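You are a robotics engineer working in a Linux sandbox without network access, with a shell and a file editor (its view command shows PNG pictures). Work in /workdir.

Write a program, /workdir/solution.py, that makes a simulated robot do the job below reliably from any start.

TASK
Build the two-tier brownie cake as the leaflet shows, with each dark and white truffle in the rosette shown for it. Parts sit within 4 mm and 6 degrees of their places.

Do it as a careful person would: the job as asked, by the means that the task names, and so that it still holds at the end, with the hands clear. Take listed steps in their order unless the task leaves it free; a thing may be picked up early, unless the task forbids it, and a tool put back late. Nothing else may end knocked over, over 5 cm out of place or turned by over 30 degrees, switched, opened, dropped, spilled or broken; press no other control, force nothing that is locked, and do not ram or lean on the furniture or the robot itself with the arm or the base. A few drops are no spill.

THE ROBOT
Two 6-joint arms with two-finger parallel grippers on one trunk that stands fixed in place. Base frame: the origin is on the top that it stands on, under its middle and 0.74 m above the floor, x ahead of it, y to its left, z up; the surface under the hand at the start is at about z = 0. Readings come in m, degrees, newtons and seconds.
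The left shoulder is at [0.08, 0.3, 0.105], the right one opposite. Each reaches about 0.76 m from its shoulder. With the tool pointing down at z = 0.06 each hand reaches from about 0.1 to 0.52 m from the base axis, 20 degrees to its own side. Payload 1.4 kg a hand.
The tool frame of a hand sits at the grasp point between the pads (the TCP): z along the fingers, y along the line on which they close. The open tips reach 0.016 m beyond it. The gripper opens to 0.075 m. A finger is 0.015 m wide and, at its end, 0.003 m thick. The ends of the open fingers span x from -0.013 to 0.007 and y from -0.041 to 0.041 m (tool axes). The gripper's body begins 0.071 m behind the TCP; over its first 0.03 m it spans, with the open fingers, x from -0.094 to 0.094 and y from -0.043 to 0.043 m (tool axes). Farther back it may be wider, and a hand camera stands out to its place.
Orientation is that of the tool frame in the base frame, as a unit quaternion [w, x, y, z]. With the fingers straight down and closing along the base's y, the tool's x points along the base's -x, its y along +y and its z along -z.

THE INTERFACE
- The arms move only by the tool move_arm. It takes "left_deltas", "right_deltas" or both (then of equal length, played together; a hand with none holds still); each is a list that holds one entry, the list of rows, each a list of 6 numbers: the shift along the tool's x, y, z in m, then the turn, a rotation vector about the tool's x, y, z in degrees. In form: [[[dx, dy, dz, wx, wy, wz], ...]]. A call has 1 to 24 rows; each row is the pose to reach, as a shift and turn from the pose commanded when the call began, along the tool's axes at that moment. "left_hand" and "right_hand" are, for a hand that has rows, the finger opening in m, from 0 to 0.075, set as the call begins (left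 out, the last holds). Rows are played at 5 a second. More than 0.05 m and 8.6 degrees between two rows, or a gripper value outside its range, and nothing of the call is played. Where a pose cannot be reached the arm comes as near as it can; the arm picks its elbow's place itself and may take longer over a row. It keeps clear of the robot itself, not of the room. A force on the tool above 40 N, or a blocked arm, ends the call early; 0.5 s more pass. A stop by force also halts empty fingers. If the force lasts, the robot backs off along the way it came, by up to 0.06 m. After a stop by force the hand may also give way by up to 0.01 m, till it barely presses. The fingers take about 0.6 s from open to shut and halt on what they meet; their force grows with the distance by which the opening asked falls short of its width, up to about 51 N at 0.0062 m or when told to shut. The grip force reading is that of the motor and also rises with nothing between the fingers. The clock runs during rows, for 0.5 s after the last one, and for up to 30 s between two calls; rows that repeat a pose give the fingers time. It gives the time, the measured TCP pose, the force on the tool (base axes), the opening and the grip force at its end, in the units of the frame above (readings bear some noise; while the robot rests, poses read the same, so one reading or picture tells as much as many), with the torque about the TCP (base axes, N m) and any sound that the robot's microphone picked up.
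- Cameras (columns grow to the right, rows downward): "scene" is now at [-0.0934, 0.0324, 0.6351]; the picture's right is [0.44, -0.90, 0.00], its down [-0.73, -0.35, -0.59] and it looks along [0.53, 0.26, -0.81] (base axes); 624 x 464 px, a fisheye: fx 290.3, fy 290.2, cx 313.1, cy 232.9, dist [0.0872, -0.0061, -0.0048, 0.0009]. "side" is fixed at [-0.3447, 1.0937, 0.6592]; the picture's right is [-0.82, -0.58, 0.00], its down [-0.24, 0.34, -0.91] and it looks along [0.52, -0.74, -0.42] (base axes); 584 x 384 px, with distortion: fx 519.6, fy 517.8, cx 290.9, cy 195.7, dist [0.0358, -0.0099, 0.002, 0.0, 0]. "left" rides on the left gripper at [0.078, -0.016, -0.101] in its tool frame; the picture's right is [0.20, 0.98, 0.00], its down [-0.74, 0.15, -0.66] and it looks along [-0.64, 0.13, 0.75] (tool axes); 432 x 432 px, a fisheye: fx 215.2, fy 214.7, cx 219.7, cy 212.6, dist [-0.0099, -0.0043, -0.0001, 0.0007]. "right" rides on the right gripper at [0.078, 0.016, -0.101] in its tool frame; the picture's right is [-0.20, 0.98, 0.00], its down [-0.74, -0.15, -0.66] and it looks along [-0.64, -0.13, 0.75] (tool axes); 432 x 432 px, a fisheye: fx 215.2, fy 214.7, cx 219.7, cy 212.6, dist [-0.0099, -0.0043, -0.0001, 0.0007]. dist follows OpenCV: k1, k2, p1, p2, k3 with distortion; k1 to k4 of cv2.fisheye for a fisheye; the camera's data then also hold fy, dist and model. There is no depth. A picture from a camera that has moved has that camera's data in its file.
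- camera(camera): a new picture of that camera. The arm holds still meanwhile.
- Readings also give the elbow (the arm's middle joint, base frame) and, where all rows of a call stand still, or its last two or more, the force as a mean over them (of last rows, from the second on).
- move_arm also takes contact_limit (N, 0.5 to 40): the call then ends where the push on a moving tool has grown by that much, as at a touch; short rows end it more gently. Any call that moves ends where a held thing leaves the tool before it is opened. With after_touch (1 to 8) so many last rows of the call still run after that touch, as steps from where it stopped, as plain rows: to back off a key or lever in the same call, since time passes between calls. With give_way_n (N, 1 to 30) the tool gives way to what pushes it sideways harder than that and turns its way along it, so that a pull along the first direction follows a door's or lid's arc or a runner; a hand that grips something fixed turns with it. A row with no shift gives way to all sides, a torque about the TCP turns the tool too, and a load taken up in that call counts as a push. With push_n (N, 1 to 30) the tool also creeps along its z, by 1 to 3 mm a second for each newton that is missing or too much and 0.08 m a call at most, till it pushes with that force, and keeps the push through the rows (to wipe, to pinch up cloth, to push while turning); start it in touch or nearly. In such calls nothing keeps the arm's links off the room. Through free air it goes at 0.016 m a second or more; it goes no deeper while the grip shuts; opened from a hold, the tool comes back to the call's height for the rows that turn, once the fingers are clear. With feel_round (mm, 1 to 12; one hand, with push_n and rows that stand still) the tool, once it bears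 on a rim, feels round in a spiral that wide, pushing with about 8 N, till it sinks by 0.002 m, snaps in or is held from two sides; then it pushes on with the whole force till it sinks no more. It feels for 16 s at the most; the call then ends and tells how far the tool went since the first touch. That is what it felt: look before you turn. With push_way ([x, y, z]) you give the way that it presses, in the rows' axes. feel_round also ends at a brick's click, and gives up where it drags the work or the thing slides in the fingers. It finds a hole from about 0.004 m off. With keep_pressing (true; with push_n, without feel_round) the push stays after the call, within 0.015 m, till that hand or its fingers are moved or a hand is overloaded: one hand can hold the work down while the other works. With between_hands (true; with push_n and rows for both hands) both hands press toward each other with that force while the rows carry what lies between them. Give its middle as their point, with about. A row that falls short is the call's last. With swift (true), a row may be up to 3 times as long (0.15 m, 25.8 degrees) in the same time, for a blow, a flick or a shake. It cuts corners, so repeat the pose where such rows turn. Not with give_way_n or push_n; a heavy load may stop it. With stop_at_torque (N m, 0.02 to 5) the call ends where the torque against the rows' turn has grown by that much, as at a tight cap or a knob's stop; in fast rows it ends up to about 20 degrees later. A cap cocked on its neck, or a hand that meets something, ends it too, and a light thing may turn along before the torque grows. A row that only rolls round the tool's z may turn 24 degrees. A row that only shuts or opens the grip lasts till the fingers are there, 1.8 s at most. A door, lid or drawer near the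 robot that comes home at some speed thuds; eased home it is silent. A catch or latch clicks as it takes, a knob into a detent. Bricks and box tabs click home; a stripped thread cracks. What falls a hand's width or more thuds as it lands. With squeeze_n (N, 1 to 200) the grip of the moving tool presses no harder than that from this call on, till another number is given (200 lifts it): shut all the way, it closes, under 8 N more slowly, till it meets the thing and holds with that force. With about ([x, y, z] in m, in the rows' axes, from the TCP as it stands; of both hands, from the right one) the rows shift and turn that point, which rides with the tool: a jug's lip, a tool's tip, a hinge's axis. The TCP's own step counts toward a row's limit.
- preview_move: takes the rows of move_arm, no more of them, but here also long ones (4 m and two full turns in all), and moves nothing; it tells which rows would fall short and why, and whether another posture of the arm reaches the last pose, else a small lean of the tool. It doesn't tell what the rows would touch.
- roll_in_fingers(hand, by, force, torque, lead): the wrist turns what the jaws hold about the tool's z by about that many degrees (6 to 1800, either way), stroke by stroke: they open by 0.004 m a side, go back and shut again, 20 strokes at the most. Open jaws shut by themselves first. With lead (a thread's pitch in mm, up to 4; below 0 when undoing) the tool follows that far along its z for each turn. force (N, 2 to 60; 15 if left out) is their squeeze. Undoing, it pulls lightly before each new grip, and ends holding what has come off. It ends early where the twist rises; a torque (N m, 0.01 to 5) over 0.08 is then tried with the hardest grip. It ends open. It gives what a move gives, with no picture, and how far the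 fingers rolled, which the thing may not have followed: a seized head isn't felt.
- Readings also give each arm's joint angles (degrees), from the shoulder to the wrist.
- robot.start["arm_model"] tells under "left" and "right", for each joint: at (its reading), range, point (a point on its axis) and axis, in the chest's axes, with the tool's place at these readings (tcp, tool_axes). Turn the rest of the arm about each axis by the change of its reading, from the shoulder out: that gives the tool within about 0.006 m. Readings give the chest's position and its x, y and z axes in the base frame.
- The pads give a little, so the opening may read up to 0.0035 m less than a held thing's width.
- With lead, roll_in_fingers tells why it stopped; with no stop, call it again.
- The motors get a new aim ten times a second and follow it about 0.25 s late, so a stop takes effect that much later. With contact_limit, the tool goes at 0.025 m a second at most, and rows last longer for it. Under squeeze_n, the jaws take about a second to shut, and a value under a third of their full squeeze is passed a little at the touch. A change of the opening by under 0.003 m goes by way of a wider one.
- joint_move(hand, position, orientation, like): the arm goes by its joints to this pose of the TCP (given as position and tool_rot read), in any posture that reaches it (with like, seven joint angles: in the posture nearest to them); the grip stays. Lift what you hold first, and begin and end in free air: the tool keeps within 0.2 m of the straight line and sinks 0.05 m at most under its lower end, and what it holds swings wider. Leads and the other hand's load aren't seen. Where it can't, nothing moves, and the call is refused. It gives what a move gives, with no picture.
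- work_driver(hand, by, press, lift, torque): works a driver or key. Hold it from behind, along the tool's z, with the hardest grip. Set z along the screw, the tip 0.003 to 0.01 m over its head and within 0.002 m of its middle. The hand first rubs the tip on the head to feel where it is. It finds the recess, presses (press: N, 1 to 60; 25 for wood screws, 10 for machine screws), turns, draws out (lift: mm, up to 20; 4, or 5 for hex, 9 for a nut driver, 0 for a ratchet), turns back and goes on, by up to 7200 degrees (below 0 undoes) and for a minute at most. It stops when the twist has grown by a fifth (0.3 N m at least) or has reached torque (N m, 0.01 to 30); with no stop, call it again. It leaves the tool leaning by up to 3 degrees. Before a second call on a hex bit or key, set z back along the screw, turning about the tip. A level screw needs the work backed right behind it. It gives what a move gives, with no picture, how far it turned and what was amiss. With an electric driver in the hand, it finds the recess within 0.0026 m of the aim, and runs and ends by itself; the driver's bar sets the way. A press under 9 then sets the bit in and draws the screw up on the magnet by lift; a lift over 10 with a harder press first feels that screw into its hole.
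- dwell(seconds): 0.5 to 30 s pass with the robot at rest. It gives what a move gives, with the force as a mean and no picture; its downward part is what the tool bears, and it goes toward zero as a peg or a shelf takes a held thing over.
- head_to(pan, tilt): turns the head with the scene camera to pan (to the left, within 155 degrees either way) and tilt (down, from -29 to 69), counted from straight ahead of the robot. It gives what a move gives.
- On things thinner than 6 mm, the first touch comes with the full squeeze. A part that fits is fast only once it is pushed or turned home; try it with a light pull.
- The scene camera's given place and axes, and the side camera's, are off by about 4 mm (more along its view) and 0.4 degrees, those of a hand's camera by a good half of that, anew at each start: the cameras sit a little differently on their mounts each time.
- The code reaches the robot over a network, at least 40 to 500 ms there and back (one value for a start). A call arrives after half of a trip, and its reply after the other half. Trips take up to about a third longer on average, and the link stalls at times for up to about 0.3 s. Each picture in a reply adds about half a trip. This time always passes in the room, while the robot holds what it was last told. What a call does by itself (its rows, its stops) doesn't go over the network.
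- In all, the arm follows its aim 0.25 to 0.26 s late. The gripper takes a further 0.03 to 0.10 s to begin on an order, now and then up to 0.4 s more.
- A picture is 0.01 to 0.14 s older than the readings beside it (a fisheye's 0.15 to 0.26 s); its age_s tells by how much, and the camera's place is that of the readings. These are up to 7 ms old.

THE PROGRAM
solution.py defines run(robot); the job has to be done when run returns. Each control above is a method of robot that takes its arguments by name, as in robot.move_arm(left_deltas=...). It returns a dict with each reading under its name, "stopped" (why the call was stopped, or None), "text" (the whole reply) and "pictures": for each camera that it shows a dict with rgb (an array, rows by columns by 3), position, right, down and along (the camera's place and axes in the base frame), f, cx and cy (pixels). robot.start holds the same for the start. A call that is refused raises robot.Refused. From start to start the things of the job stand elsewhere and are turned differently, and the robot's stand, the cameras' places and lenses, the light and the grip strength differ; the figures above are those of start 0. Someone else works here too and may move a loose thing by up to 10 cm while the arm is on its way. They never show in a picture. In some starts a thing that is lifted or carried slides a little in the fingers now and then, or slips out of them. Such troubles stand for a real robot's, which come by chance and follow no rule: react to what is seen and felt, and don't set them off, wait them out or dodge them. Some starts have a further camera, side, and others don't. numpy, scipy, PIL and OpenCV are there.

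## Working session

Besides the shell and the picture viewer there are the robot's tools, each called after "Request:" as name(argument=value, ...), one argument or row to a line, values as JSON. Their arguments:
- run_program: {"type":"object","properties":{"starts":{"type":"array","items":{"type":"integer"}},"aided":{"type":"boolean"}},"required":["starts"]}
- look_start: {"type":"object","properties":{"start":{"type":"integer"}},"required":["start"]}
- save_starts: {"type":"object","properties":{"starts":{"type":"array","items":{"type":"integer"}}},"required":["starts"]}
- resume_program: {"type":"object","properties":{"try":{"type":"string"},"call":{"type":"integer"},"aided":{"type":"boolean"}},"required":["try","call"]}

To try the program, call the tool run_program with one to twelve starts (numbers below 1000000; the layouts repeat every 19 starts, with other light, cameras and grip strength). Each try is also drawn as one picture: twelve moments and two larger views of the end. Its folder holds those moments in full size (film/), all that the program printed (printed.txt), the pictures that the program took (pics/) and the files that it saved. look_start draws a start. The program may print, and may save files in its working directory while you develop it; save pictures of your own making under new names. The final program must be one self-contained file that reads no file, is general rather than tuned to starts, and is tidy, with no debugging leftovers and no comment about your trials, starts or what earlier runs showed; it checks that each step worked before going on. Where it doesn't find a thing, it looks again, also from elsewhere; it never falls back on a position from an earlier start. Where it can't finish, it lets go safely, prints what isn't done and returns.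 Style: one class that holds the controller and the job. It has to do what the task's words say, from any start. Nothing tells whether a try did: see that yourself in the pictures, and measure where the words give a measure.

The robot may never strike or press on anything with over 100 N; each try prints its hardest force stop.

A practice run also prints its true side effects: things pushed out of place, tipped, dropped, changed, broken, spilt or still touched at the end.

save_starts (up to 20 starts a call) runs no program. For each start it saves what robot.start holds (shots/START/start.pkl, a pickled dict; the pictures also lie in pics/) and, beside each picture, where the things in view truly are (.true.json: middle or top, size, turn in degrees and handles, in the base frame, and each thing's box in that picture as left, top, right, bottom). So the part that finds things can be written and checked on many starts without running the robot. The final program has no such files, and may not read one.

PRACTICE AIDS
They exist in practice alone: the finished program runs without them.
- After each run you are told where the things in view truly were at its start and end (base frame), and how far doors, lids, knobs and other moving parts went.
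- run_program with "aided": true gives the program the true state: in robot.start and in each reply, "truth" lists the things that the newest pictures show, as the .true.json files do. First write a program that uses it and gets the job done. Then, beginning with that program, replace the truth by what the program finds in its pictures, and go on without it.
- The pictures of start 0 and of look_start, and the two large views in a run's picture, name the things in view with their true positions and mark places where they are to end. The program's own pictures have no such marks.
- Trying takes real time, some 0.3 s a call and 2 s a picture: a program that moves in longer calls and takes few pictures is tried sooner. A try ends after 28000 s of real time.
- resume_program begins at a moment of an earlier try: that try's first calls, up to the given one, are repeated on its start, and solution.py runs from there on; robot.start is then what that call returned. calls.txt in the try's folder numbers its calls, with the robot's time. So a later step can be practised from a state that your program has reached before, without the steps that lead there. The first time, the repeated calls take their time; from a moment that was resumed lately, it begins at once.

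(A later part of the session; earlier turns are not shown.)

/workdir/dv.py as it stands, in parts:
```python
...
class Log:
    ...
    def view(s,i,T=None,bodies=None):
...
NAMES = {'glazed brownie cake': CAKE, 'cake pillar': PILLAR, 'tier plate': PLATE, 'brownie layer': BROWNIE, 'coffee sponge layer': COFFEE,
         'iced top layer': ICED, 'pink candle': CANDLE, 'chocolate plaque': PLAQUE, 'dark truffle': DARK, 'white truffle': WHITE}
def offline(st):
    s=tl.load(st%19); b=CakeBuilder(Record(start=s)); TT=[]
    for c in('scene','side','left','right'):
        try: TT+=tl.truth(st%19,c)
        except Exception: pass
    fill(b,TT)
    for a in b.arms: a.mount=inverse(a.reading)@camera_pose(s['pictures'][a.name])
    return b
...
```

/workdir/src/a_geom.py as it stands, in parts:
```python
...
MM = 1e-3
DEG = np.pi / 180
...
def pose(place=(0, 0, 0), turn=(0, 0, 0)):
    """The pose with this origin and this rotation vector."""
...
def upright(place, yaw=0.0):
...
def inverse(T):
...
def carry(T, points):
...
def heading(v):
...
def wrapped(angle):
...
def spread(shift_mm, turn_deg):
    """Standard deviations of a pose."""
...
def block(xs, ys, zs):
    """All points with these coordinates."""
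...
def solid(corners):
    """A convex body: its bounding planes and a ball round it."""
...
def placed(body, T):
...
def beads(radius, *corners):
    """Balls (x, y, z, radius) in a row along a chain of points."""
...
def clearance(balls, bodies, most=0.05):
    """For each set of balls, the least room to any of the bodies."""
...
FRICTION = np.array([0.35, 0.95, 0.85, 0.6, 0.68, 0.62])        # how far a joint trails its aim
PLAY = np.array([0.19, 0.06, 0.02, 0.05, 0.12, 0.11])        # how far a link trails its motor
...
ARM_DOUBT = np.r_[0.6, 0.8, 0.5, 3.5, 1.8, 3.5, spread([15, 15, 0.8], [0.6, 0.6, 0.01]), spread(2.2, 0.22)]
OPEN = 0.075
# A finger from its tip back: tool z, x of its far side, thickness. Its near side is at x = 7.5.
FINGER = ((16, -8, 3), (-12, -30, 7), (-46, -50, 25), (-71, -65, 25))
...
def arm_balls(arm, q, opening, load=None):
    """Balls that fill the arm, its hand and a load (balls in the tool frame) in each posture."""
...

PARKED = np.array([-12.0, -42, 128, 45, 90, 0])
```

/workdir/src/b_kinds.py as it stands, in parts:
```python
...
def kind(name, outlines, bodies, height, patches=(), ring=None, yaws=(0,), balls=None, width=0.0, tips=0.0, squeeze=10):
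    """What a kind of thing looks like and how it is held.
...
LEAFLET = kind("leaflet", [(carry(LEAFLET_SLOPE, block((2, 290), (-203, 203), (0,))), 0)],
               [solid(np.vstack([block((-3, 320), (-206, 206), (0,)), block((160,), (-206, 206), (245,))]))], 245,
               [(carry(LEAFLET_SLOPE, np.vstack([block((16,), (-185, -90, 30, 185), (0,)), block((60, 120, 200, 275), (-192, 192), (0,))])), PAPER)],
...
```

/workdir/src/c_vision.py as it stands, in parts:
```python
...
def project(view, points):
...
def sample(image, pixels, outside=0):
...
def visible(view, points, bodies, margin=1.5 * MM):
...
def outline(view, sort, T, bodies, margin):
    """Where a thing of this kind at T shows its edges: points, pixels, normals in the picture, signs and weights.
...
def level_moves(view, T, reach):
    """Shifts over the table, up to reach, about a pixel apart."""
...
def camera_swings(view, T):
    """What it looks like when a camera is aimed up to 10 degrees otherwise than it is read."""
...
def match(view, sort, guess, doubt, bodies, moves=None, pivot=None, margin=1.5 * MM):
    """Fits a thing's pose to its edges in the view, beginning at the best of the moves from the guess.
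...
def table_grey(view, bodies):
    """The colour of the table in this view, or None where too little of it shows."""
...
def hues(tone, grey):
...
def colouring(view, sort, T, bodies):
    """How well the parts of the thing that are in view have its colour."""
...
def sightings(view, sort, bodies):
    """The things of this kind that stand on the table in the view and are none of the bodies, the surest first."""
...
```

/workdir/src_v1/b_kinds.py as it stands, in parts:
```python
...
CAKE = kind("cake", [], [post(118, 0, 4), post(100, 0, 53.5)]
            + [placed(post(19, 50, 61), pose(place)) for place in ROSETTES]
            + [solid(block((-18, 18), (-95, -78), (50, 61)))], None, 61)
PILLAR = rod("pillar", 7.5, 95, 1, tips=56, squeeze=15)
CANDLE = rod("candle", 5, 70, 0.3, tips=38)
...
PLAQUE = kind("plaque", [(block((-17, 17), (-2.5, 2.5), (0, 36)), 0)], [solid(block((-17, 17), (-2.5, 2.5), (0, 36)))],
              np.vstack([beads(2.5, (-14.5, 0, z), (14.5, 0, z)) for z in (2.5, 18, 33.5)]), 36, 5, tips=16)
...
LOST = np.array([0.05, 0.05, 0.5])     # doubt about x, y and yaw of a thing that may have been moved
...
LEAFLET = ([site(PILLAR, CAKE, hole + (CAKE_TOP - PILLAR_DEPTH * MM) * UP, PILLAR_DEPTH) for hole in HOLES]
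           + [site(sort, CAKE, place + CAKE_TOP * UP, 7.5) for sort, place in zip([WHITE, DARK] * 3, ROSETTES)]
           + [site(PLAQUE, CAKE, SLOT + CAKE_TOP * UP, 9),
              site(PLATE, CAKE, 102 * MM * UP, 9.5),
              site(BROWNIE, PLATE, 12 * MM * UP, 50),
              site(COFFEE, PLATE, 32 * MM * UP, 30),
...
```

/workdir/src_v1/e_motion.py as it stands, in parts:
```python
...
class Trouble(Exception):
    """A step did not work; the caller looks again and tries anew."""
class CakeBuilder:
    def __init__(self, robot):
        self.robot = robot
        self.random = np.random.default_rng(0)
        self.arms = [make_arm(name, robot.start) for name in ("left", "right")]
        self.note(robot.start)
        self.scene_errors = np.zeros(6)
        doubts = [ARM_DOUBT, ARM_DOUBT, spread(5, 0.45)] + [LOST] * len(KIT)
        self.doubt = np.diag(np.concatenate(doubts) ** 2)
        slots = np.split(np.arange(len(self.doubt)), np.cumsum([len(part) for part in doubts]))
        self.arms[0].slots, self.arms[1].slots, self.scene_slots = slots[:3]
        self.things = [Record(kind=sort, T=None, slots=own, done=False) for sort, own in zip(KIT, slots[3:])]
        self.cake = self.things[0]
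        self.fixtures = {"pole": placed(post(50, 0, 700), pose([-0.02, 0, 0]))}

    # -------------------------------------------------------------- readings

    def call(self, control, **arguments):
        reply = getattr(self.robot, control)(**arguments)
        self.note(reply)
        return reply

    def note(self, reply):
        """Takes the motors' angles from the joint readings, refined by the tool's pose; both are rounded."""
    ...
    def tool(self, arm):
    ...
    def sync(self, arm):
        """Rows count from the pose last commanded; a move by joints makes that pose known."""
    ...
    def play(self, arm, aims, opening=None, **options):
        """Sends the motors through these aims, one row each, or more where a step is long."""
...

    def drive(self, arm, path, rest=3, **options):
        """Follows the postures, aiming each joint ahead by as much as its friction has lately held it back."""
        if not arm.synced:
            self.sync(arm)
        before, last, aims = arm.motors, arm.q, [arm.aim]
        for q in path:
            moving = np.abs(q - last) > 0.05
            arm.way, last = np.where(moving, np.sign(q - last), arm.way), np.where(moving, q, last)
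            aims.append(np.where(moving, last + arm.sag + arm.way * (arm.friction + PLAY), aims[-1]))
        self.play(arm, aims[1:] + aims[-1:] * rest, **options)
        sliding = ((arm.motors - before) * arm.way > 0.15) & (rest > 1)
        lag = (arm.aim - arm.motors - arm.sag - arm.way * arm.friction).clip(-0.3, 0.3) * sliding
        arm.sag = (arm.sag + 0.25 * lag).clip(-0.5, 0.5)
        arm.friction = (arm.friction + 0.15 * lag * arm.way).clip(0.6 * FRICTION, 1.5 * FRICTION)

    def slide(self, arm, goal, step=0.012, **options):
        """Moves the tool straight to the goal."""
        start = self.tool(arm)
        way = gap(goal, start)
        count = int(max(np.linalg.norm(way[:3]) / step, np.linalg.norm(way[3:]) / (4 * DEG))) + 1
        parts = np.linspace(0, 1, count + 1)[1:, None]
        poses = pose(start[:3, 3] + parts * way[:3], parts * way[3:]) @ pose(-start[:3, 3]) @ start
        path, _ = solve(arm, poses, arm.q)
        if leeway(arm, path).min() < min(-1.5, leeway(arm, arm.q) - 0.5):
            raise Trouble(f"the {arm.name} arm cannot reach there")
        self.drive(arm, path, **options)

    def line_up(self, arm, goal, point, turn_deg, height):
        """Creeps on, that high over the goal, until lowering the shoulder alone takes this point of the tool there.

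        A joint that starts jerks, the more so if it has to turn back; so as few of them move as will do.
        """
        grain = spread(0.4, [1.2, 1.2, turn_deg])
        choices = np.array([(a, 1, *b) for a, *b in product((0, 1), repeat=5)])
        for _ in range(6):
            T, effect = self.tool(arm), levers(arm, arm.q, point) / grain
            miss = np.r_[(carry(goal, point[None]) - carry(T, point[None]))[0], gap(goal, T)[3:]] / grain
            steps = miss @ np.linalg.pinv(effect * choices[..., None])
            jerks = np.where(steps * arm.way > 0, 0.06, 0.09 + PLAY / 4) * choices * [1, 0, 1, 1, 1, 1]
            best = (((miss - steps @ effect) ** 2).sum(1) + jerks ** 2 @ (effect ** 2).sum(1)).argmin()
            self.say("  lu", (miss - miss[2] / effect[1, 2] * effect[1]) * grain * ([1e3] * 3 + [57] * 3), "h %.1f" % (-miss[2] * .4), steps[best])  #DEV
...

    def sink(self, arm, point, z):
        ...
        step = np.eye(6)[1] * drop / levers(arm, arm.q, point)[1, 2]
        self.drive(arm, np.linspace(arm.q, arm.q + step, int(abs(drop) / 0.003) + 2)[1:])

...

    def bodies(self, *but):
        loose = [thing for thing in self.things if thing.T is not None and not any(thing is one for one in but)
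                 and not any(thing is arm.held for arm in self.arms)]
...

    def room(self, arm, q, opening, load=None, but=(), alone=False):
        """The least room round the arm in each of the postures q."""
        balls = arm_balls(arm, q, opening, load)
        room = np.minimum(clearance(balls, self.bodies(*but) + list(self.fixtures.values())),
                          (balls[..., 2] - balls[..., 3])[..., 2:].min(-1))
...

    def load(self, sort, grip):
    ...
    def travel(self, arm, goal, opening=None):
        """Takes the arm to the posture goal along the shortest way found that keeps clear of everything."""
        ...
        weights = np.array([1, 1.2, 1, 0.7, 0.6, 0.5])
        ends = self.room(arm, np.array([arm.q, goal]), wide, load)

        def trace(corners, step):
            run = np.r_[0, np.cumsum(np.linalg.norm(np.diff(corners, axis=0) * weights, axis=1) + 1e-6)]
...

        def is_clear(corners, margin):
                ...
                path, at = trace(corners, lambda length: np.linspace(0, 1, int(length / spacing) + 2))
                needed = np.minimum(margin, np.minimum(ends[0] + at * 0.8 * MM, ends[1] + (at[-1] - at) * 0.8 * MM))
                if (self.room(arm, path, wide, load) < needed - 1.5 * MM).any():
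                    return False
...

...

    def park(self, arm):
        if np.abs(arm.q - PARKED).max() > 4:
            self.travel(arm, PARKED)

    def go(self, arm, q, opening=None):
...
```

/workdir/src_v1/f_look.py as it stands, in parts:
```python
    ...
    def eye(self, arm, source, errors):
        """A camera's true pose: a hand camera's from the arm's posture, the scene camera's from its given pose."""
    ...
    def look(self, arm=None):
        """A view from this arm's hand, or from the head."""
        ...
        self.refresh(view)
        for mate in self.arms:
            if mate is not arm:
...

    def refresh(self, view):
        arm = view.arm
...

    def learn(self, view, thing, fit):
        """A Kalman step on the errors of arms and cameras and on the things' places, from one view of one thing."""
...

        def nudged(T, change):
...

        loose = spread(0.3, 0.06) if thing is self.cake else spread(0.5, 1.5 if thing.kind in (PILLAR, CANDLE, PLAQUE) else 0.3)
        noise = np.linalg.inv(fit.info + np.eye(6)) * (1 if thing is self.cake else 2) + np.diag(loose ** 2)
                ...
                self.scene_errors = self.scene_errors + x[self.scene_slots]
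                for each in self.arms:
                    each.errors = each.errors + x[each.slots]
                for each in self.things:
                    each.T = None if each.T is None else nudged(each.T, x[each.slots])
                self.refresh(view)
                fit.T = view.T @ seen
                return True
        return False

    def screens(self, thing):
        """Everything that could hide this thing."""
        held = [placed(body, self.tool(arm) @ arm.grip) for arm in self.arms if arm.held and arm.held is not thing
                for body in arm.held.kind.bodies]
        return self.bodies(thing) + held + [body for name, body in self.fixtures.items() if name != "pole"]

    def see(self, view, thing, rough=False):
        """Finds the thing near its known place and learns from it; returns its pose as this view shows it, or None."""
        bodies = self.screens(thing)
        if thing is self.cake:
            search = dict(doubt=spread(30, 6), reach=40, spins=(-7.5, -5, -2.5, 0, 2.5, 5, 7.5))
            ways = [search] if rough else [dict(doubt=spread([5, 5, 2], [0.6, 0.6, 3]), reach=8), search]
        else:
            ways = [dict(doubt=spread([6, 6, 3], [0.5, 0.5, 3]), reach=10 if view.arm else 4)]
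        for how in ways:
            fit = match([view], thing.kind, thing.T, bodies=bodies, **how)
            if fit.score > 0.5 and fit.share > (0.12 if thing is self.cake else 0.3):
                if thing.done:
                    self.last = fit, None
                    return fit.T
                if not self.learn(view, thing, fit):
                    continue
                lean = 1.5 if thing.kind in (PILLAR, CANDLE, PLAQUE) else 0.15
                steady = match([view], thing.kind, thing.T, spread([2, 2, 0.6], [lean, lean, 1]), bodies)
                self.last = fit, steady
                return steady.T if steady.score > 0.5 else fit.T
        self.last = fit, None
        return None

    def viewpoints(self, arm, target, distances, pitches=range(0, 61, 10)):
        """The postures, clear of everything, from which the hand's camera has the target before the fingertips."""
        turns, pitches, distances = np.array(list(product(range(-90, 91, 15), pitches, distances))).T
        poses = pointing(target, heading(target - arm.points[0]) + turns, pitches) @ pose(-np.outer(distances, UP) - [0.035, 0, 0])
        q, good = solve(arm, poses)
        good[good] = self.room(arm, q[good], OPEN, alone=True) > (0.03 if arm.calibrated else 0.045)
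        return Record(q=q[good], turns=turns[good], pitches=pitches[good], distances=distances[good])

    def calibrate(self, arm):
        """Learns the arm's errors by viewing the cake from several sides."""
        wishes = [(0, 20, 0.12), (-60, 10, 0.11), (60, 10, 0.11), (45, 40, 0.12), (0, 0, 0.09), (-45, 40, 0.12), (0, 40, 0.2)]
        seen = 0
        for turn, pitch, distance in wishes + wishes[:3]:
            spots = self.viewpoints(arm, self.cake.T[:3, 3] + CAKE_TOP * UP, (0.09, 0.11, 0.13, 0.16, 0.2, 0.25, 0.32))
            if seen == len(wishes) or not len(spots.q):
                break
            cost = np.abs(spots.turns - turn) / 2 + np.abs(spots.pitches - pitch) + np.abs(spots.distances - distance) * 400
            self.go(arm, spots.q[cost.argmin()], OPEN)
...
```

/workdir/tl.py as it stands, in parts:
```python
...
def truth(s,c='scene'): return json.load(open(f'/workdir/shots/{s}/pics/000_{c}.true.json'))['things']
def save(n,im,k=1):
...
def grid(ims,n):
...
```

```bash
cd /workdir && python - <<'E'
s=open('src/e_motion.py').read()
a=s.index('        doubts = [ARM_DOUBT'); b=s.index('    # -------------------------------------------------------------- readings')
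s=s[:a]+'''        self.things = [Record(kind=sort, T=None, base=None, site=None) for sort in LOOSE]
        self.things += [Record(kind=sort, T=None, base=self.the(on), local=local, site=None) for sort, on, local in STORED]
        self.cake = self.the(CAKE)
        doubts = [ARM_DOUBT, ARM_DOUBT, spread(5, 0.45)] + [LOST] * len(self.things)
        self.doubt = np.diag(np.concatenate(doubts) ** 2)
        slots = np.split(np.arange(len(self.doubt)), np.cumsum([len(part) for part in doubts]))
        self.arms[0].slots, self.arms[1].slots, self.scene_slots = slots[:3]
        for thing, own in zip(self.things, slots[3:]):
            thing.slots, thing.failed = own, []
        self.greys = {}

    # -------------------------------------------------------------- where the things are

    def the(self, sort):
        return next(thing for thing in self.things if thing.kind is sort)

    def is_held(self, thing):
        return any(thing is arm.held for arm in self.arms)

    def missing(self):
        return [thing for thing in self.things if thing.T is None and thing.base is None and not self.is_held(thing)]

    def put(self, thing, T, base=None):
        """Notes a thing's new pose, on the table or on a base that it then moves with; None if it is not known."""
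        thing.T, thing.base, thing.site = T, base, None
        thing.local = None if base is None else inverse(base.T) @ T
        self.doubt[thing.slots] = self.doubt[:, thing.slots] = 0
        self.doubt[thing.slots, thing.slots] = LOST ** 2
        self.settle()

    def settle(self):
        for thing in self.things:
            if thing.base is not None:
                thing.T = None if thing.base.T is None else thing.base.T @ thing.local

    def bodies(self, *but):
        """All things whose place is known, those in a hand too."""
        poses = [(thing, thing.T) for thing in self.things if thing.T is not None]
        poses += [(arm.held, self.tool(arm) @ arm.grip) for arm in self.arms if arm.held]
        return [placed(body, T) for thing, T in poses if not any(thing is one for one in but) for body in thing.kind.bodies]

'''+s[b:]
s=s.replace('''        reply = getattr(self.robot, control)(**arguments)
''','''        try:
            reply = getattr(self.robot, control)(**arguments)
        except self.robot.Refused as refusal:
            raise Trouble(f"{control} was refused: {refusal}") from None
''')
a=s.index('    def drive('); b=s.index('    def slide(')
s=s[:a]+'''    def drive(self, arm, path, rest=3, free=True, **options):
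        """Follows the postures, aiming each joint ahead by as much as its friction has lately held it back.

        Only a move that is free of any touch, and comes to rest, tells about the friction.
        """
        if not arm.synced:
            self.sync(arm)
        last, aims = arm.q, [arm.aim]
        for q in path:
            moving = np.abs(q - last) > 0.05
            arm.way, last = np.where(moving, np.sign(q - last), arm.way), np.where(moving, q, last)
            aims.append(np.where(moving, last + arm.sag + arm.way * (arm.friction + PLAY), aims[-1]))
        self.play(arm, aims[1:] + aims[-1:] * rest, **options)
        if rest and free:
            lag = (arm.aim - arm.motors - arm.sag - arm.way * arm.friction).clip(-0.3, 0.3) * (aims[-1] != aims[0])
            arm.sag = (arm.sag + 0.35 * lag).clip(-0.5, 0.5)
            arm.friction = (arm.friction + 0.2 * lag * arm.way).clip(0.6 * FRICTION, 1.5 * FRICTION)

'''+s[b:]
s=s.replace("int(abs(drop) / 0.003) + 2)[1:])","int(abs(drop) / 0.003) + 2)[1:], free=False)")
s=s.replace("grain = spread(0.4, [1.2, 1.2, turn_deg])","grain = spread(0.4, [1.5, 1.5, turn_deg])")
a=s.index('    def bodies(self, *but):\n        loose'); b=s.index('    def room(')
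s=s[:a]+s[b:]
s=s.replace("clearance(balls, self.bodies(*but) + list(self.fixtures.values())),","clearance(balls, self.bodies(arm.held, *but) + [POLE]),")
a=s.index('        ends = self.room(arm, np.array([arm.q, goal])'); b=s.index('        def trace(')
s=s[:a]+'''        floor = 0.1 if self.missing() else 0.05

        def rooms(path):
            """The room to all that is known, and the height over whatever may stand on the table unknown."""
            balls = arm_balls(arm, path, wide, load)[:, 14:]
            return np.array([self.room(arm, path, wide, load), (balls[..., 2] - balls[..., 3]).min(1) - floor])

        ends = rooms(np.array([arm.q, goal]))

'''+s[b:]
s=s.replace('''                needed = np.minimum(margin, np.minimum(ends[0] + at * 0.8 * MM, ends[1] + (at[-1] - at) * 0.8 * MM))
                if (self.room(arm, path, wide, load) < needed - 1.5 * MM).any():''','''                needed = np.minimum(ends[:, :1] + at * 0.8 * MM, ends[:, 1:] + (at[-1] - at) * 0.8 * MM).clip(None, margin)
                if (rooms(path) < needed - 1.5 * MM).any():''')
s=s.replace('''    def park(self, arm):
        if np.abs(arm.q - PARKED).max() > 4:
            self.travel(arm, PARKED)
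''','''    def park(self, arm, swing=0):
        goal = PARKED + np.eye(6)[0] * swing
        if np.abs(arm.q - goal).max() > 4:
            self.travel(arm, goal)
''')
open('src/e_motion.py','w').write(s)
s=open('src/a_geom.py').read()
s=s.replace('''

PARKED = np.array([-12.0, -42, 128, 45, 90, 0])''','')
s=s.replace('''OPEN = 0.075
''','''PARKED = np.array([-12.0, -42, 128, 45, 90, 0])
POLE = solid(block((-70, 28), (-40, 40), (0, 700)))             # it carries the head
OPEN = 0.075
''')
open('src/a_geom.py','w').write(s)

s=open('src/f_look.py').read()
a=s.index('        for mate in self.arms:'); b=s.index('    def refresh')
s=s[:a]+'''        for each in self.arms:
            balls = arm_balls(each, each.q, each.width)[:10 if each is arm else None]
            balls = np.vstack([balls, beads(50, (0, 0, 20), (0, 0, 70)) + np.r_[each.points[0, :2], 0, 0]])
            distances = np.linalg.norm(balls[:, :3] - view.T[:3, 3], axis=1)
            sizes = view.focus[0] * (balls[:, 3] + (0.006 if each.calibrated else 0.014)) / distances
            for pixel, size in zip(project(view, balls[:, :3]), sizes):
                cv2.circle(view.blind, tuple(pixel.clip(-5000, 5000).astype(int).tolist()), int(size) + 1, 1, -1)
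        grey = table_grey(view, self.bodies())
        self.greys[name] = self.greys.get(name, np.full(3, 128)) if grey is None else grey
        view.hue = hues(view.tone, self.greys[name])
        return view

'''+s[b:]
s=s.replace('''                    each.T = None if each.T is None else nudged(each.T, x[each.slots])
''','''                    each.T = None if each.T is None else nudged(each.T, x[each.slots])
                self.settle()
''')
s=s.replace("loose = spread(0.3, 0.06) if thing is self.cake else spread(0.5, 1.5 if thing.kind in (PILLAR, CANDLE, PLAQUE) else 0.3)",
 "loose = spread(0.3, 0.06) if thing is self.cake else spread(8, 2) if thing.kind is LEAFLET else spread(0.5, 0.3)")
a=s.index('    def screens('); b=s.index('    def viewpoints(')
s=s[:a]+'''    def see(self, view, thing, rough=False):
        """Finds the thing near its known place and learns from it; returns its pose as this view shows it, or None."""
        sort, bodies = thing.kind, self.bodies(thing)
        if thing.base is not None and thing.base.kind in (RACK, HOLDER):
            T = self.see(view, thing.base)
            return None if T is None else T @ thing.local
        near = spread([5, 5, 2], [0.6, 0.6, 3]), lambda: level_moves(view, thing.T, 0.011)
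        wide = spread(30, 6), lambda: camera_swings(view, thing.T)
        for doubt, moves in [wide] if rough else [near, wide] if sort is CAKE and view.arm else [near]:
            fit = match(view, sort, thing.T, doubt, bodies, moves())
            self.last = fit  #DEV
            if fit.score < 0.5 or fit.share < (0.12 if sort is CAKE else 0.3):
                continue
            if thing.base is not None:
                return fit.T
            if colouring(view, sort, fit.T, bodies) > 0.25 and self.learn(view, thing, fit):
                steady = match(view, sort, thing.T, spread([2, 2, 0.6], [0.15, 0.15, 1]), bodies)
                return steady.T if steady.score > 0.5 else fit.T
        return None

    def review(self, view):
        """Follows the things on the table that this view shows, drops those that are gone and looks for the missing."""
        for thing in self.things:
            if thing.T is None or thing.base is not None or (view.arm and thing.kind is LEAFLET):
                continue
            points, bodies = carry(thing.T, thing.kind.patches[0][0]), self.bodies(thing)
            close = not view.arm or np.linalg.norm(thing.T[:3, 3] - view.T[:3, 3]) < 0.35
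            if close and visible(view, points, bodies, 4 * MM).mean() > 0.7 and self.see(view, thing) is None:
                if colouring(view, thing.kind, thing.T, bodies) < 0.35:
                    self.say("GONE", thing.kind.name, thing.T[:3, 3] * 1e3)  #DEV
                    self.put(thing, None)
        for thing in self.missing():
            for fit in sightings(view, thing.kind, self.bodies()):
                self.say("sighted", thing.kind.name, fit.T[:3, 3] * 1e3, "m%.2f s%.2f h%.2f c%.2f" % (fit.merit, fit.score, fit.share, colouring(view, thing.kind, fit.T, self.bodies())), level=2)  #DEV
                if fit.score > 0.6 and fit.share > 0.5 and fit.merit > 0.5:
                    self.put(thing, upright(fit.T[:3, 3] * [1, 1, 0], heading(fit.T[:3, 0])))
                    self.learn(view, thing, fit)
                    break

    def survey(self):
        """Looks over the table from the head, swinging the arms out of the way while anything is missing."""
        for swing in (0, -60, 50):
            for arm in self.arms:
                self.park(arm, swing)
            self.review(self.look())
            if not self.missing():
                break

'''+s[b:]
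open('src/f_look.py','w').write(s)
E
cat > dv2.py <<'E'
from dv import *
class Refused(Exception): pass
class Off(CakeBuilder):
    level=1
    def say(s,*a,level=1):
        if level<=s.level: print(*a)
    def call(s,control,**k): return dict(pictures=s.pics)
def off(st):
    s=tl.load(st); b=Off(Record(start=s,Refused=Refused)); b.pics=s['pictures']; return b
def truths(st):
    TT={}
    for c in('scene','side','left','right'):
        try: TT.update({(t['name'],tuple(t['centre'])):t for t in tl.truth(st,c)})
        except Exception: pass
    return list(TT.values())
def draw(b,v,k=1.5):
    im=cv2.resize(v.rgb,None,fx=k,fy=k,interpolation=cv2.INTER_CUBIC); m=cv2.resize(v.blind,im.shape[1::-1],interpolation=0)>0; im[m]=im[m]*[.8,.8,1]
    for t in b.things:
        if t.T is not None:
            for p in outline(v,t.kind,t.T,b.bodies(t),1.5*MM).pixels: cv2.circle(im,tuple(((p*k+(k-1)/2)*16).astype(int).tolist()),10,(0,255,0),-1,cv2.LINE_AA,4)
    return im
def report(b,TT):
    o=''
    for t in b.things:
        if t.T is None: o+=' -'+t.kind.name[:5]*(t.base is None); continue
        C=[x for x in TT if NAMES.get(x['name']) is t.kind]
        if C:
            x=min(C,key=lambda x:np.linalg.norm(x['centre'][:2]-t.T[:2,3])); e=np.linalg.norm(x['centre'][:2]-t.T[:2,3])*1e3; y=wrapped(x['yaw']-heading(t.T[:3,0]))*(t.kind in(CAKE,PLAQUE))
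            o+=' %d'%e if e<22 and abs(y)<5 else ' BAD-%s(%d,%d)'%(t.kind.name[:5],e,y)
    return o
E
cat > t17.py <<'E'
from dv2 import *
import time,sys
ims=[]
for st in map(int,sys.argv[1:]):
    b=off(st); b.level=2 if len(sys.argv)<4 else 1; t0=time.time(); v=b.look(); b.review(v); print(st,report(b,truths(st)),'%.1fs'%(time.time()-t0)); ims.append(draw(b,v))
save('m',grid(ims[:4],2))
E
python t17.py 0 6
```

```text
sighted leaflet [660. 274.   0.] m0.55 s0.00 h0.00 c0.66
sighted leaflet [548.  98.   0.] m0.51 s0.00 h0.00 c0.53
sighted leaflet [756.  66.   0.] m0.39 s0.00 h0.00 c0.67
sighted leaflet [-60. 818.   0.] m0.32 s0.00 h0.00 c0.56
sighted cake [277.677 148.697  -1.837] m0.95 s0.99 h1.00 c0.94
sighted pillar rack [ 378.6   -221.203   -0.055] m0.71 s0.39 h1.00 c0.70
sighted pillar rack [442.773 386.807   0.013] m0.75 s0.32 h0.47 c0.50
sighted pillar rack [181.442 148.681   0.001] m0.55 s0.37 h0.60 c0.25
sighted pillar rack [740.314 154.417  -0.125] m0.35 s0.46 h1.00 c0.26
sighted pillar rack [ 469.727 -343.829    0.148] m0.50 s0.29 h0.66 c0.00
sighted pillar rack [596.514  59.719  -0.08 ] m0.31 s0.41 h1.00 c0.24
sighted pillar rack [208.041  82.433   0.072] m0.63 s0.19 h0.55 c0.67
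sighted pillar rack [572.367 217.784  -0.044] m0.31 s0.35 h0.88 c0.32
sighted pillar rack [269.601  39.807  -0.014] m0.51 s0.19 h0.63 c0.40
sighted pillar rack [212.22  224.839   0.051] m0.48 s0.11 h0.49 c0.25
sighted candle holder [ 386.467 -184.384   -0.08 ] m0.98 s0.87 h1.00 c0.95
sighted tier plate [723.283  92.74   -0.129] m0.68 s0.57 h1.00 c0.94
sighted tier plate [646.012 291.48    0.062] m0.62 s0.56 h0.57 c1.00
sighted tier plate [766.883 332.161   0.262] m0.56 s0.53 h0.76 c0.80
sighted tier plate [757.583 210.791   0.183] m0.58 s0.48 h1.00 c0.86
sighted tier plate [750.607 -19.257   0.027] m0.60 s0.38 h1.00 c0.71
sighted tier plate [583.216 147.945   0.113] m0.61 s0.38 h1.00 c0.92
sighted tier plate [380.702 396.683   0.107] m0.64 s0.35 h0.52 c0.72
sighted tier plate [630.556 155.136   0.007] m0.69 s0.31 h1.00 c0.98
sighted tier plate [567.504   5.264  -0.037] m0.56 s0.27 h1.00 c0.75
sighted tier plate [641.653   8.709  -0.061] m0.61 s0.17 h1.00 c0.75
sighted coffee sponge layer [ 375.389 -220.192   -0.064] m0.82 s0.40 h0.59 c1.00
sighted coffee sponge layer [756.752 149.543   0.016] m0.84 s0.39 h1.00 c0.82
sighted coffee sponge layer [ 359.436 -189.77     0.006] m0.53 s0.57 h0.71 c0.54
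sighted coffee sponge layer [443.437 396.075  -0.054] m0.71 s0.30 h0.58 c0.71
sighted coffee sponge layer [192.122 100.037   0.061] m0.52 s0.36 h0.48 c0.50
sighted coffee sponge layer [238.382  59.307   0.062] m0.62 s0.29 h0.47 c0.76
sighted coffee sponge layer [200.725 209.606   0.047] m0.53 s0.29 h0.44 c0.44
sighted coffee sponge layer [184.002 176.751   0.05 ] m0.46 s0.33 h0.47 c0.53
sighted coffee sponge layer [283.604  54.772  -0.064] m0.55 s0.23 h0.31 c0.89
sighted coffee sponge layer [ 475.479 -276.087   -0.033] m0.50 s0.19 h0.71 c0.22
sighted iced top layer [ 320.287 -214.058   -0.088] m0.98 s0.89 h1.00 c1.00
sighted brownie layer [583.984 221.814   0.14 ] m0.41 s0.60 h1.00 c0.32
sighted brownie layer [746.77  275.829  -0.175] m0.42 s0.27 h1.00 c0.25
sighted white truffle [ 450.542 -166.547    0.163] m0.98 s1.00 h1.00 c0.91
sighted dark truffle [257.666 -17.159   0.01 ] m1.00 s1.00 h1.00 c1.00
sighted white truffle [116.251 -82.373   0.004] m1.00 s0.89 h1.00 c1.00
sighted dark truffle [ 326.578 -122.86     0.014] m1.00 s1.00 h1.00 c1.00
sighted white truffle [547.927 -79.336   0.203] m0.98 s0.87 h1.00 c0.84
sighted dark truffle [400.388 -13.763  -0.002] m0.99 s1.00 h1.00 c1.00
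0  -leafl 8 -pilla -tier  -coffe 10 -brown 14 9 10 10 17 10 - - - 10 10 2.3s
sighted leaflet [436.  66.   0.] m0.59 s0.00 h0.00 c0.59
sighted leaflet [596. -78.   0.] m0.46 s0.00 h0.00 c0.66
sighted leaflet [676. 274.   0.] m0.38 s0.00 h0.00 c0.56
sighted cake [247.547  60.504   3.43 ] m0.96 s0.99 h1.00 c1.00
sighted pillar rack [351.798 317.135  -0.124] m0.97 s0.93 h1.00 c0.88
sighted candle holder [ 277.026 -297.351   -0.02 ] m0.94 s0.86 h0.94 c0.86
sighted tier plate [207.649 268.727  -0.044] m0.74 s0.92 h1.00 c1.00
sighted coffee sponge layer [ 501.255 -272.097   -0.066] m1.00 s1.00 h0.60 c1.00
sighted iced top layer [ 377.159 -349.847   -0.018] m1.00 s0.89 h1.00 c1.00
sighted brownie layer [432.691 363.391  -0.085] m0.63 s0.57 h0.50 c0.81
sighted brownie layer [628.71  132.932  -0.062] m0.68 s0.48 h1.00 c0.65
sighted brownie layer [754.549 296.205   0.091] m0.55 s0.57 h1.00 c0.55
sighted brownie layer [463.42   83.073   0.045] m0.32 s0.56 h1.00 c0.26
sighted brownie layer [753.284 333.893   0.021] m0.31 s0.43 h0.80 c0.34
sighted white truffle [ 234.199 -187.338    0.028] m1.00 s1.00 h1.00 c1.00
sighted dark truffle [ 306.052 -102.396   -0.007] m1.00 s1.00 h1.00 c1.00
sighted white truffle [ 742.619 -166.264    0.154] m0.91 s1.00 h1.00 c0.98
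sighted dark truffle [ 55.109 -52.042   0.007] m0.99 s1.00 h1.00 c0.99
sighted white truffle [ 338.542 -205.044    0.106] m1.00 s0.77 h1.00 c0.91
sighted dark truffle [ 33.205 136.337   0.002] m0.83 s1.00 h1.00 c0.79
6  -leafl 8 7 8 6 -brown 4 6 BAD-white(408,0) 7 4 8 8 8 8 8 8 2.6s<string>:498: RuntimeWarning: invalid value encountered in scalar divide
```

```bash
cd /workdir && python - <<'E'
s=open('src/b_kinds.py').read()
s=s.replace("[solid(np.vstack([block((-3, 320), (-206, 206), (0,)), block((160,), (-206, 206), (245,))]))], 245,","[solid(np.vstack([block((0, 280), (-203, 203), (0,)), block((160,), (-203, 203), (242,))]))], 242,")
open('src/b_kinds.py','w').write(s)
E
python t17.py 0 6 9 12
```

```text
0  -leafl 8 -pilla -tier  -coffe 10 -brown 14 9 10 10 17 10 - - - 10 10 2.1s
6  -leafl 8 7 8 6 -brown 4 6 BAD-white(408,0) 7 4 8 8 8 8 8 8 2.5s
9  -leafl 2 4 -coffe -iced  3 BAD-white(435,0) 4 BAD-white(201,0) 5 9 5 1 1 1 13 BAD-plaqu(17,-9) 2.2s
12  8 -tier  11 12 8 BAD-white(24,0) 12 18 13 9 12 9 9 9 11 11 1.7s
```

View /workdir/v/m.png

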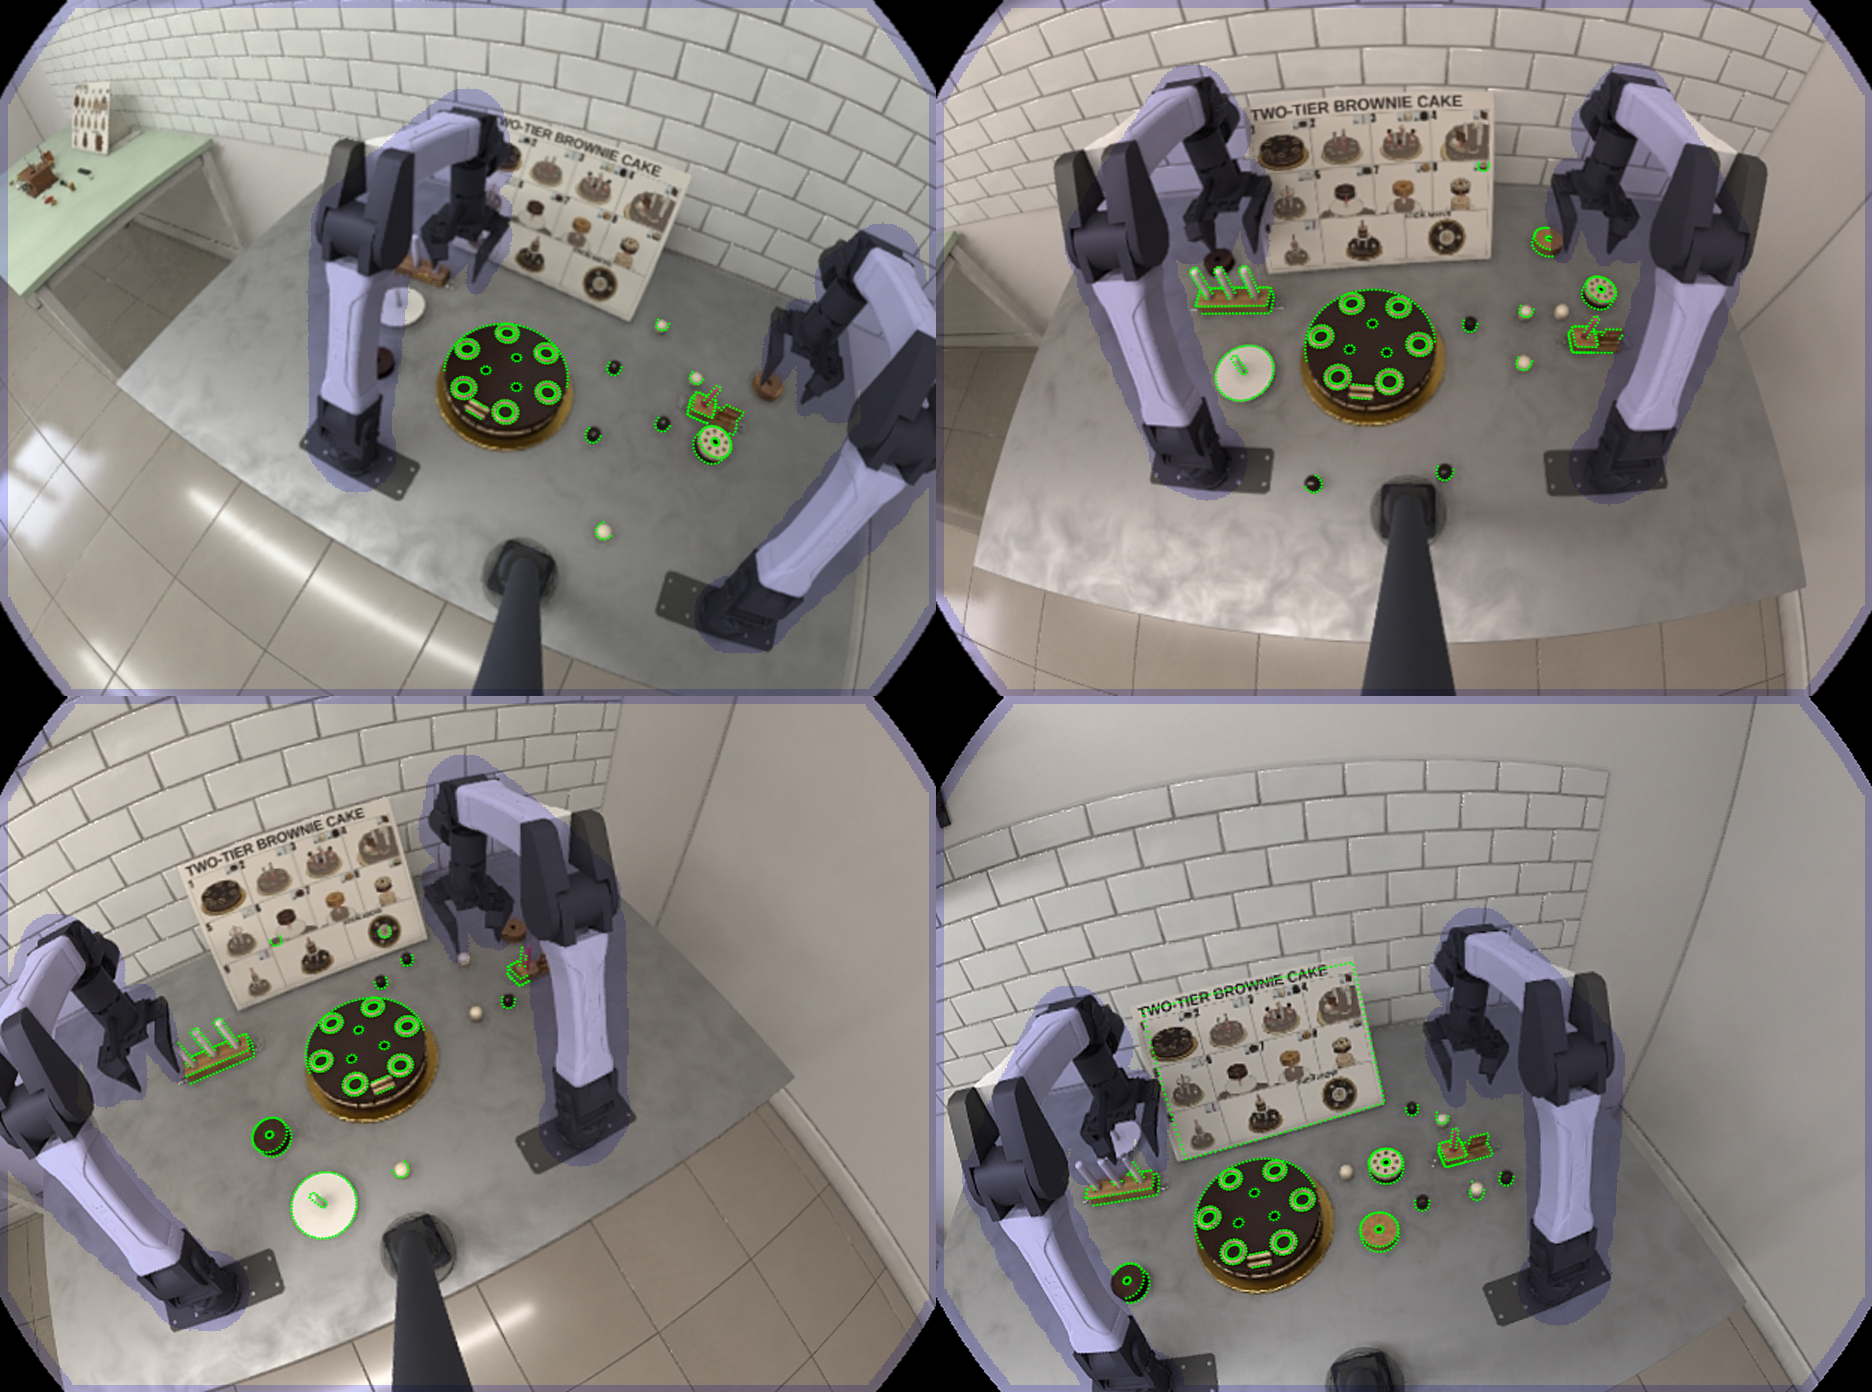

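```bash
cd /workdir && cat > t18.py <<'E'
from dv2 import *
from scipy.optimize import minimize
R=[]
for st in (1,3,4,6,9,12,13,16,19,22,25,28):
    b=off(st); v=b.look(); TT=truths(st); C=[t['centre'] for t in TT if t['name']=='pink candle']
    if not C: continue
    w=cv2.GaussianBlur((v.hue[...,1]+v.hue[...,2]).clip(0,.06),(0,0),1.2)
    def f(p,d=5):
        x,y,yaw,W,S,sl=p; T=upright([x*MM,y*MM,0],yaw)@pose(turn=[0,-sl*DEG,0]); t=np.linspace(.05,.95,25)
        def q(d): return carry(T,np.vstack([block((2+d,S-d),(t*2-1)*W,(0,)),block(t*S,(-W+d,W-d),(0,))]))
        ok=sample(v.blind,project(v,q(0)),1)==0
        return -((sample(w,project(v,q(d)))-sample(w,project(v,q(-d))))*ok).mean()
    c=np.array(C[0])*1e3; best=min((minimize(f,[c[0]+175,c[1]+380+dy,yaw,203,290,56.5],args=(d,),method='Powell',options=dict(xtol=1e-2,ftol=1e-3,direc=np.diag([5,5,2,5,5,1.]))) for dy in(-30,0,30) for yaw in(-6,6) for d in(8,)),key=lambda r:r.fun)
    best=minimize(f,best.x,method='Nelder-Mead',options=dict(initial_simplex=best.x+np.vstack([np.zeros(6),np.diag([4,4,1,4,4,1.])]))); print(st,(best.x-[c[0],c[1],0,0,0,0]).round(1),round(best.fun,3))
E
python t18.py
```

```text
1 [176.1 326.3  -0.9 203.5 298.5  56.3] -0.012
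3 [166.8 309.1   2.5 211.6 304.7  58.5] -0.027
4 [190.8 333.4  -0.3 142.2 309.1  59.7] -0.024
6 [156.9 352.4   5.5 217.7 312.8  49.7] -0.019
9 [167.8 340.7   0.8 207.6 309.4  59.3] -0.024
12 [153.2 298.2   5.2 206.3 300.   62. ] -0.025
13 [178.9 327.6   1.1 194.8 309.   55.6] -0.015
16 [147.  362.1  11.4 192.2 304.   61.7] -0.022
19 [147.  350.6  -4.9 190.  305.   69.4] -0.019
22 [179.6 331.3   2.3 193.1 308.6  61.6] -0.024
25 [144.3 353.6   5.  210.1 301.   57.5] -0.02
28 [167.1 345.4   0.3 208.4 162.4  60.3] -0.03
```

```bash
cd /workdir && cat > t18.py <<'E'
from dv2 import *
from scipy.optimize import minimize
ims=[]
for st,g in ((0,[561,188,-5.6]),(6,[440,50,5.5]),(9,[580,-50,.4])):
    L=Log(13,st); V=[]
    for i,d in L.views.items():
        v=L.view(i)
        if (i>25 and i%3==0) or not v.name:
            gr=table_grey(v,[]); 
            if gr is None: continue
            h=hues(v.tone,gr); v.w=cv2.GaussianBlur((h[...,1]+h[...,2]).clip(0,.06),(0,0),1.2); V.append(v)
    def pts(p,d):
        x,y,yaw,W,S,sl=p; T=upright([x*MM,y*MM,0],yaw)@pose(turn=[0,-sl*DEG,0]); t=np.linspace(.05,.95,15)
        return carry(T,np.vstack([block((d,S-d),(t*2-1)*W,(0,)),block(t*S,(-W+d,W-d),(0,))]))
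    p=np.array(g+[205,303,58.])
    for d in (12,7,4):
        OK=[visible(v,pts(p,0),[],.006)*(1 if v.name else 6) for v in V]
        f=lambda p:-sum(((sample(v.w,project(v,pts(p,d)))-sample(v.w,project(v,pts(p,-d))))*ok).mean() for v,ok in zip(V,OK))
        r=minimize(f,p,method='Nelder-Mead',options=dict(maxfev=400,initial_simplex=p+np.vstack([np.zeros(6),np.diag([4,4,1,4,4,1.])*d/4]))); p=r.x
    print(st,p.round(1),len(V))
    for k in np.argsort([-o.sum() for o in OK])[[0,3,5,8]]:
        v=V[k]; im=v.rgb.copy()
        for u in project(v,pts(p,0)): cv2.circle(im,tuple((u*16).astype(int).tolist()),16,(0,255,0),-1,cv2.LINE_AA,4)
        ims.append(im[::-1,::-1] if v.name else im[:432,100:532])
save('m',grid(ims,4))
E
python t18.py
```

```text
0 [548.1 188.   -6.  213.3 301.7  60.1] 31
6 [440.   50.9   5.8 209.9 302.   60.5] 34
9 [564.4 -50.1   0.5 206.7 306.4  60.1] 22
```

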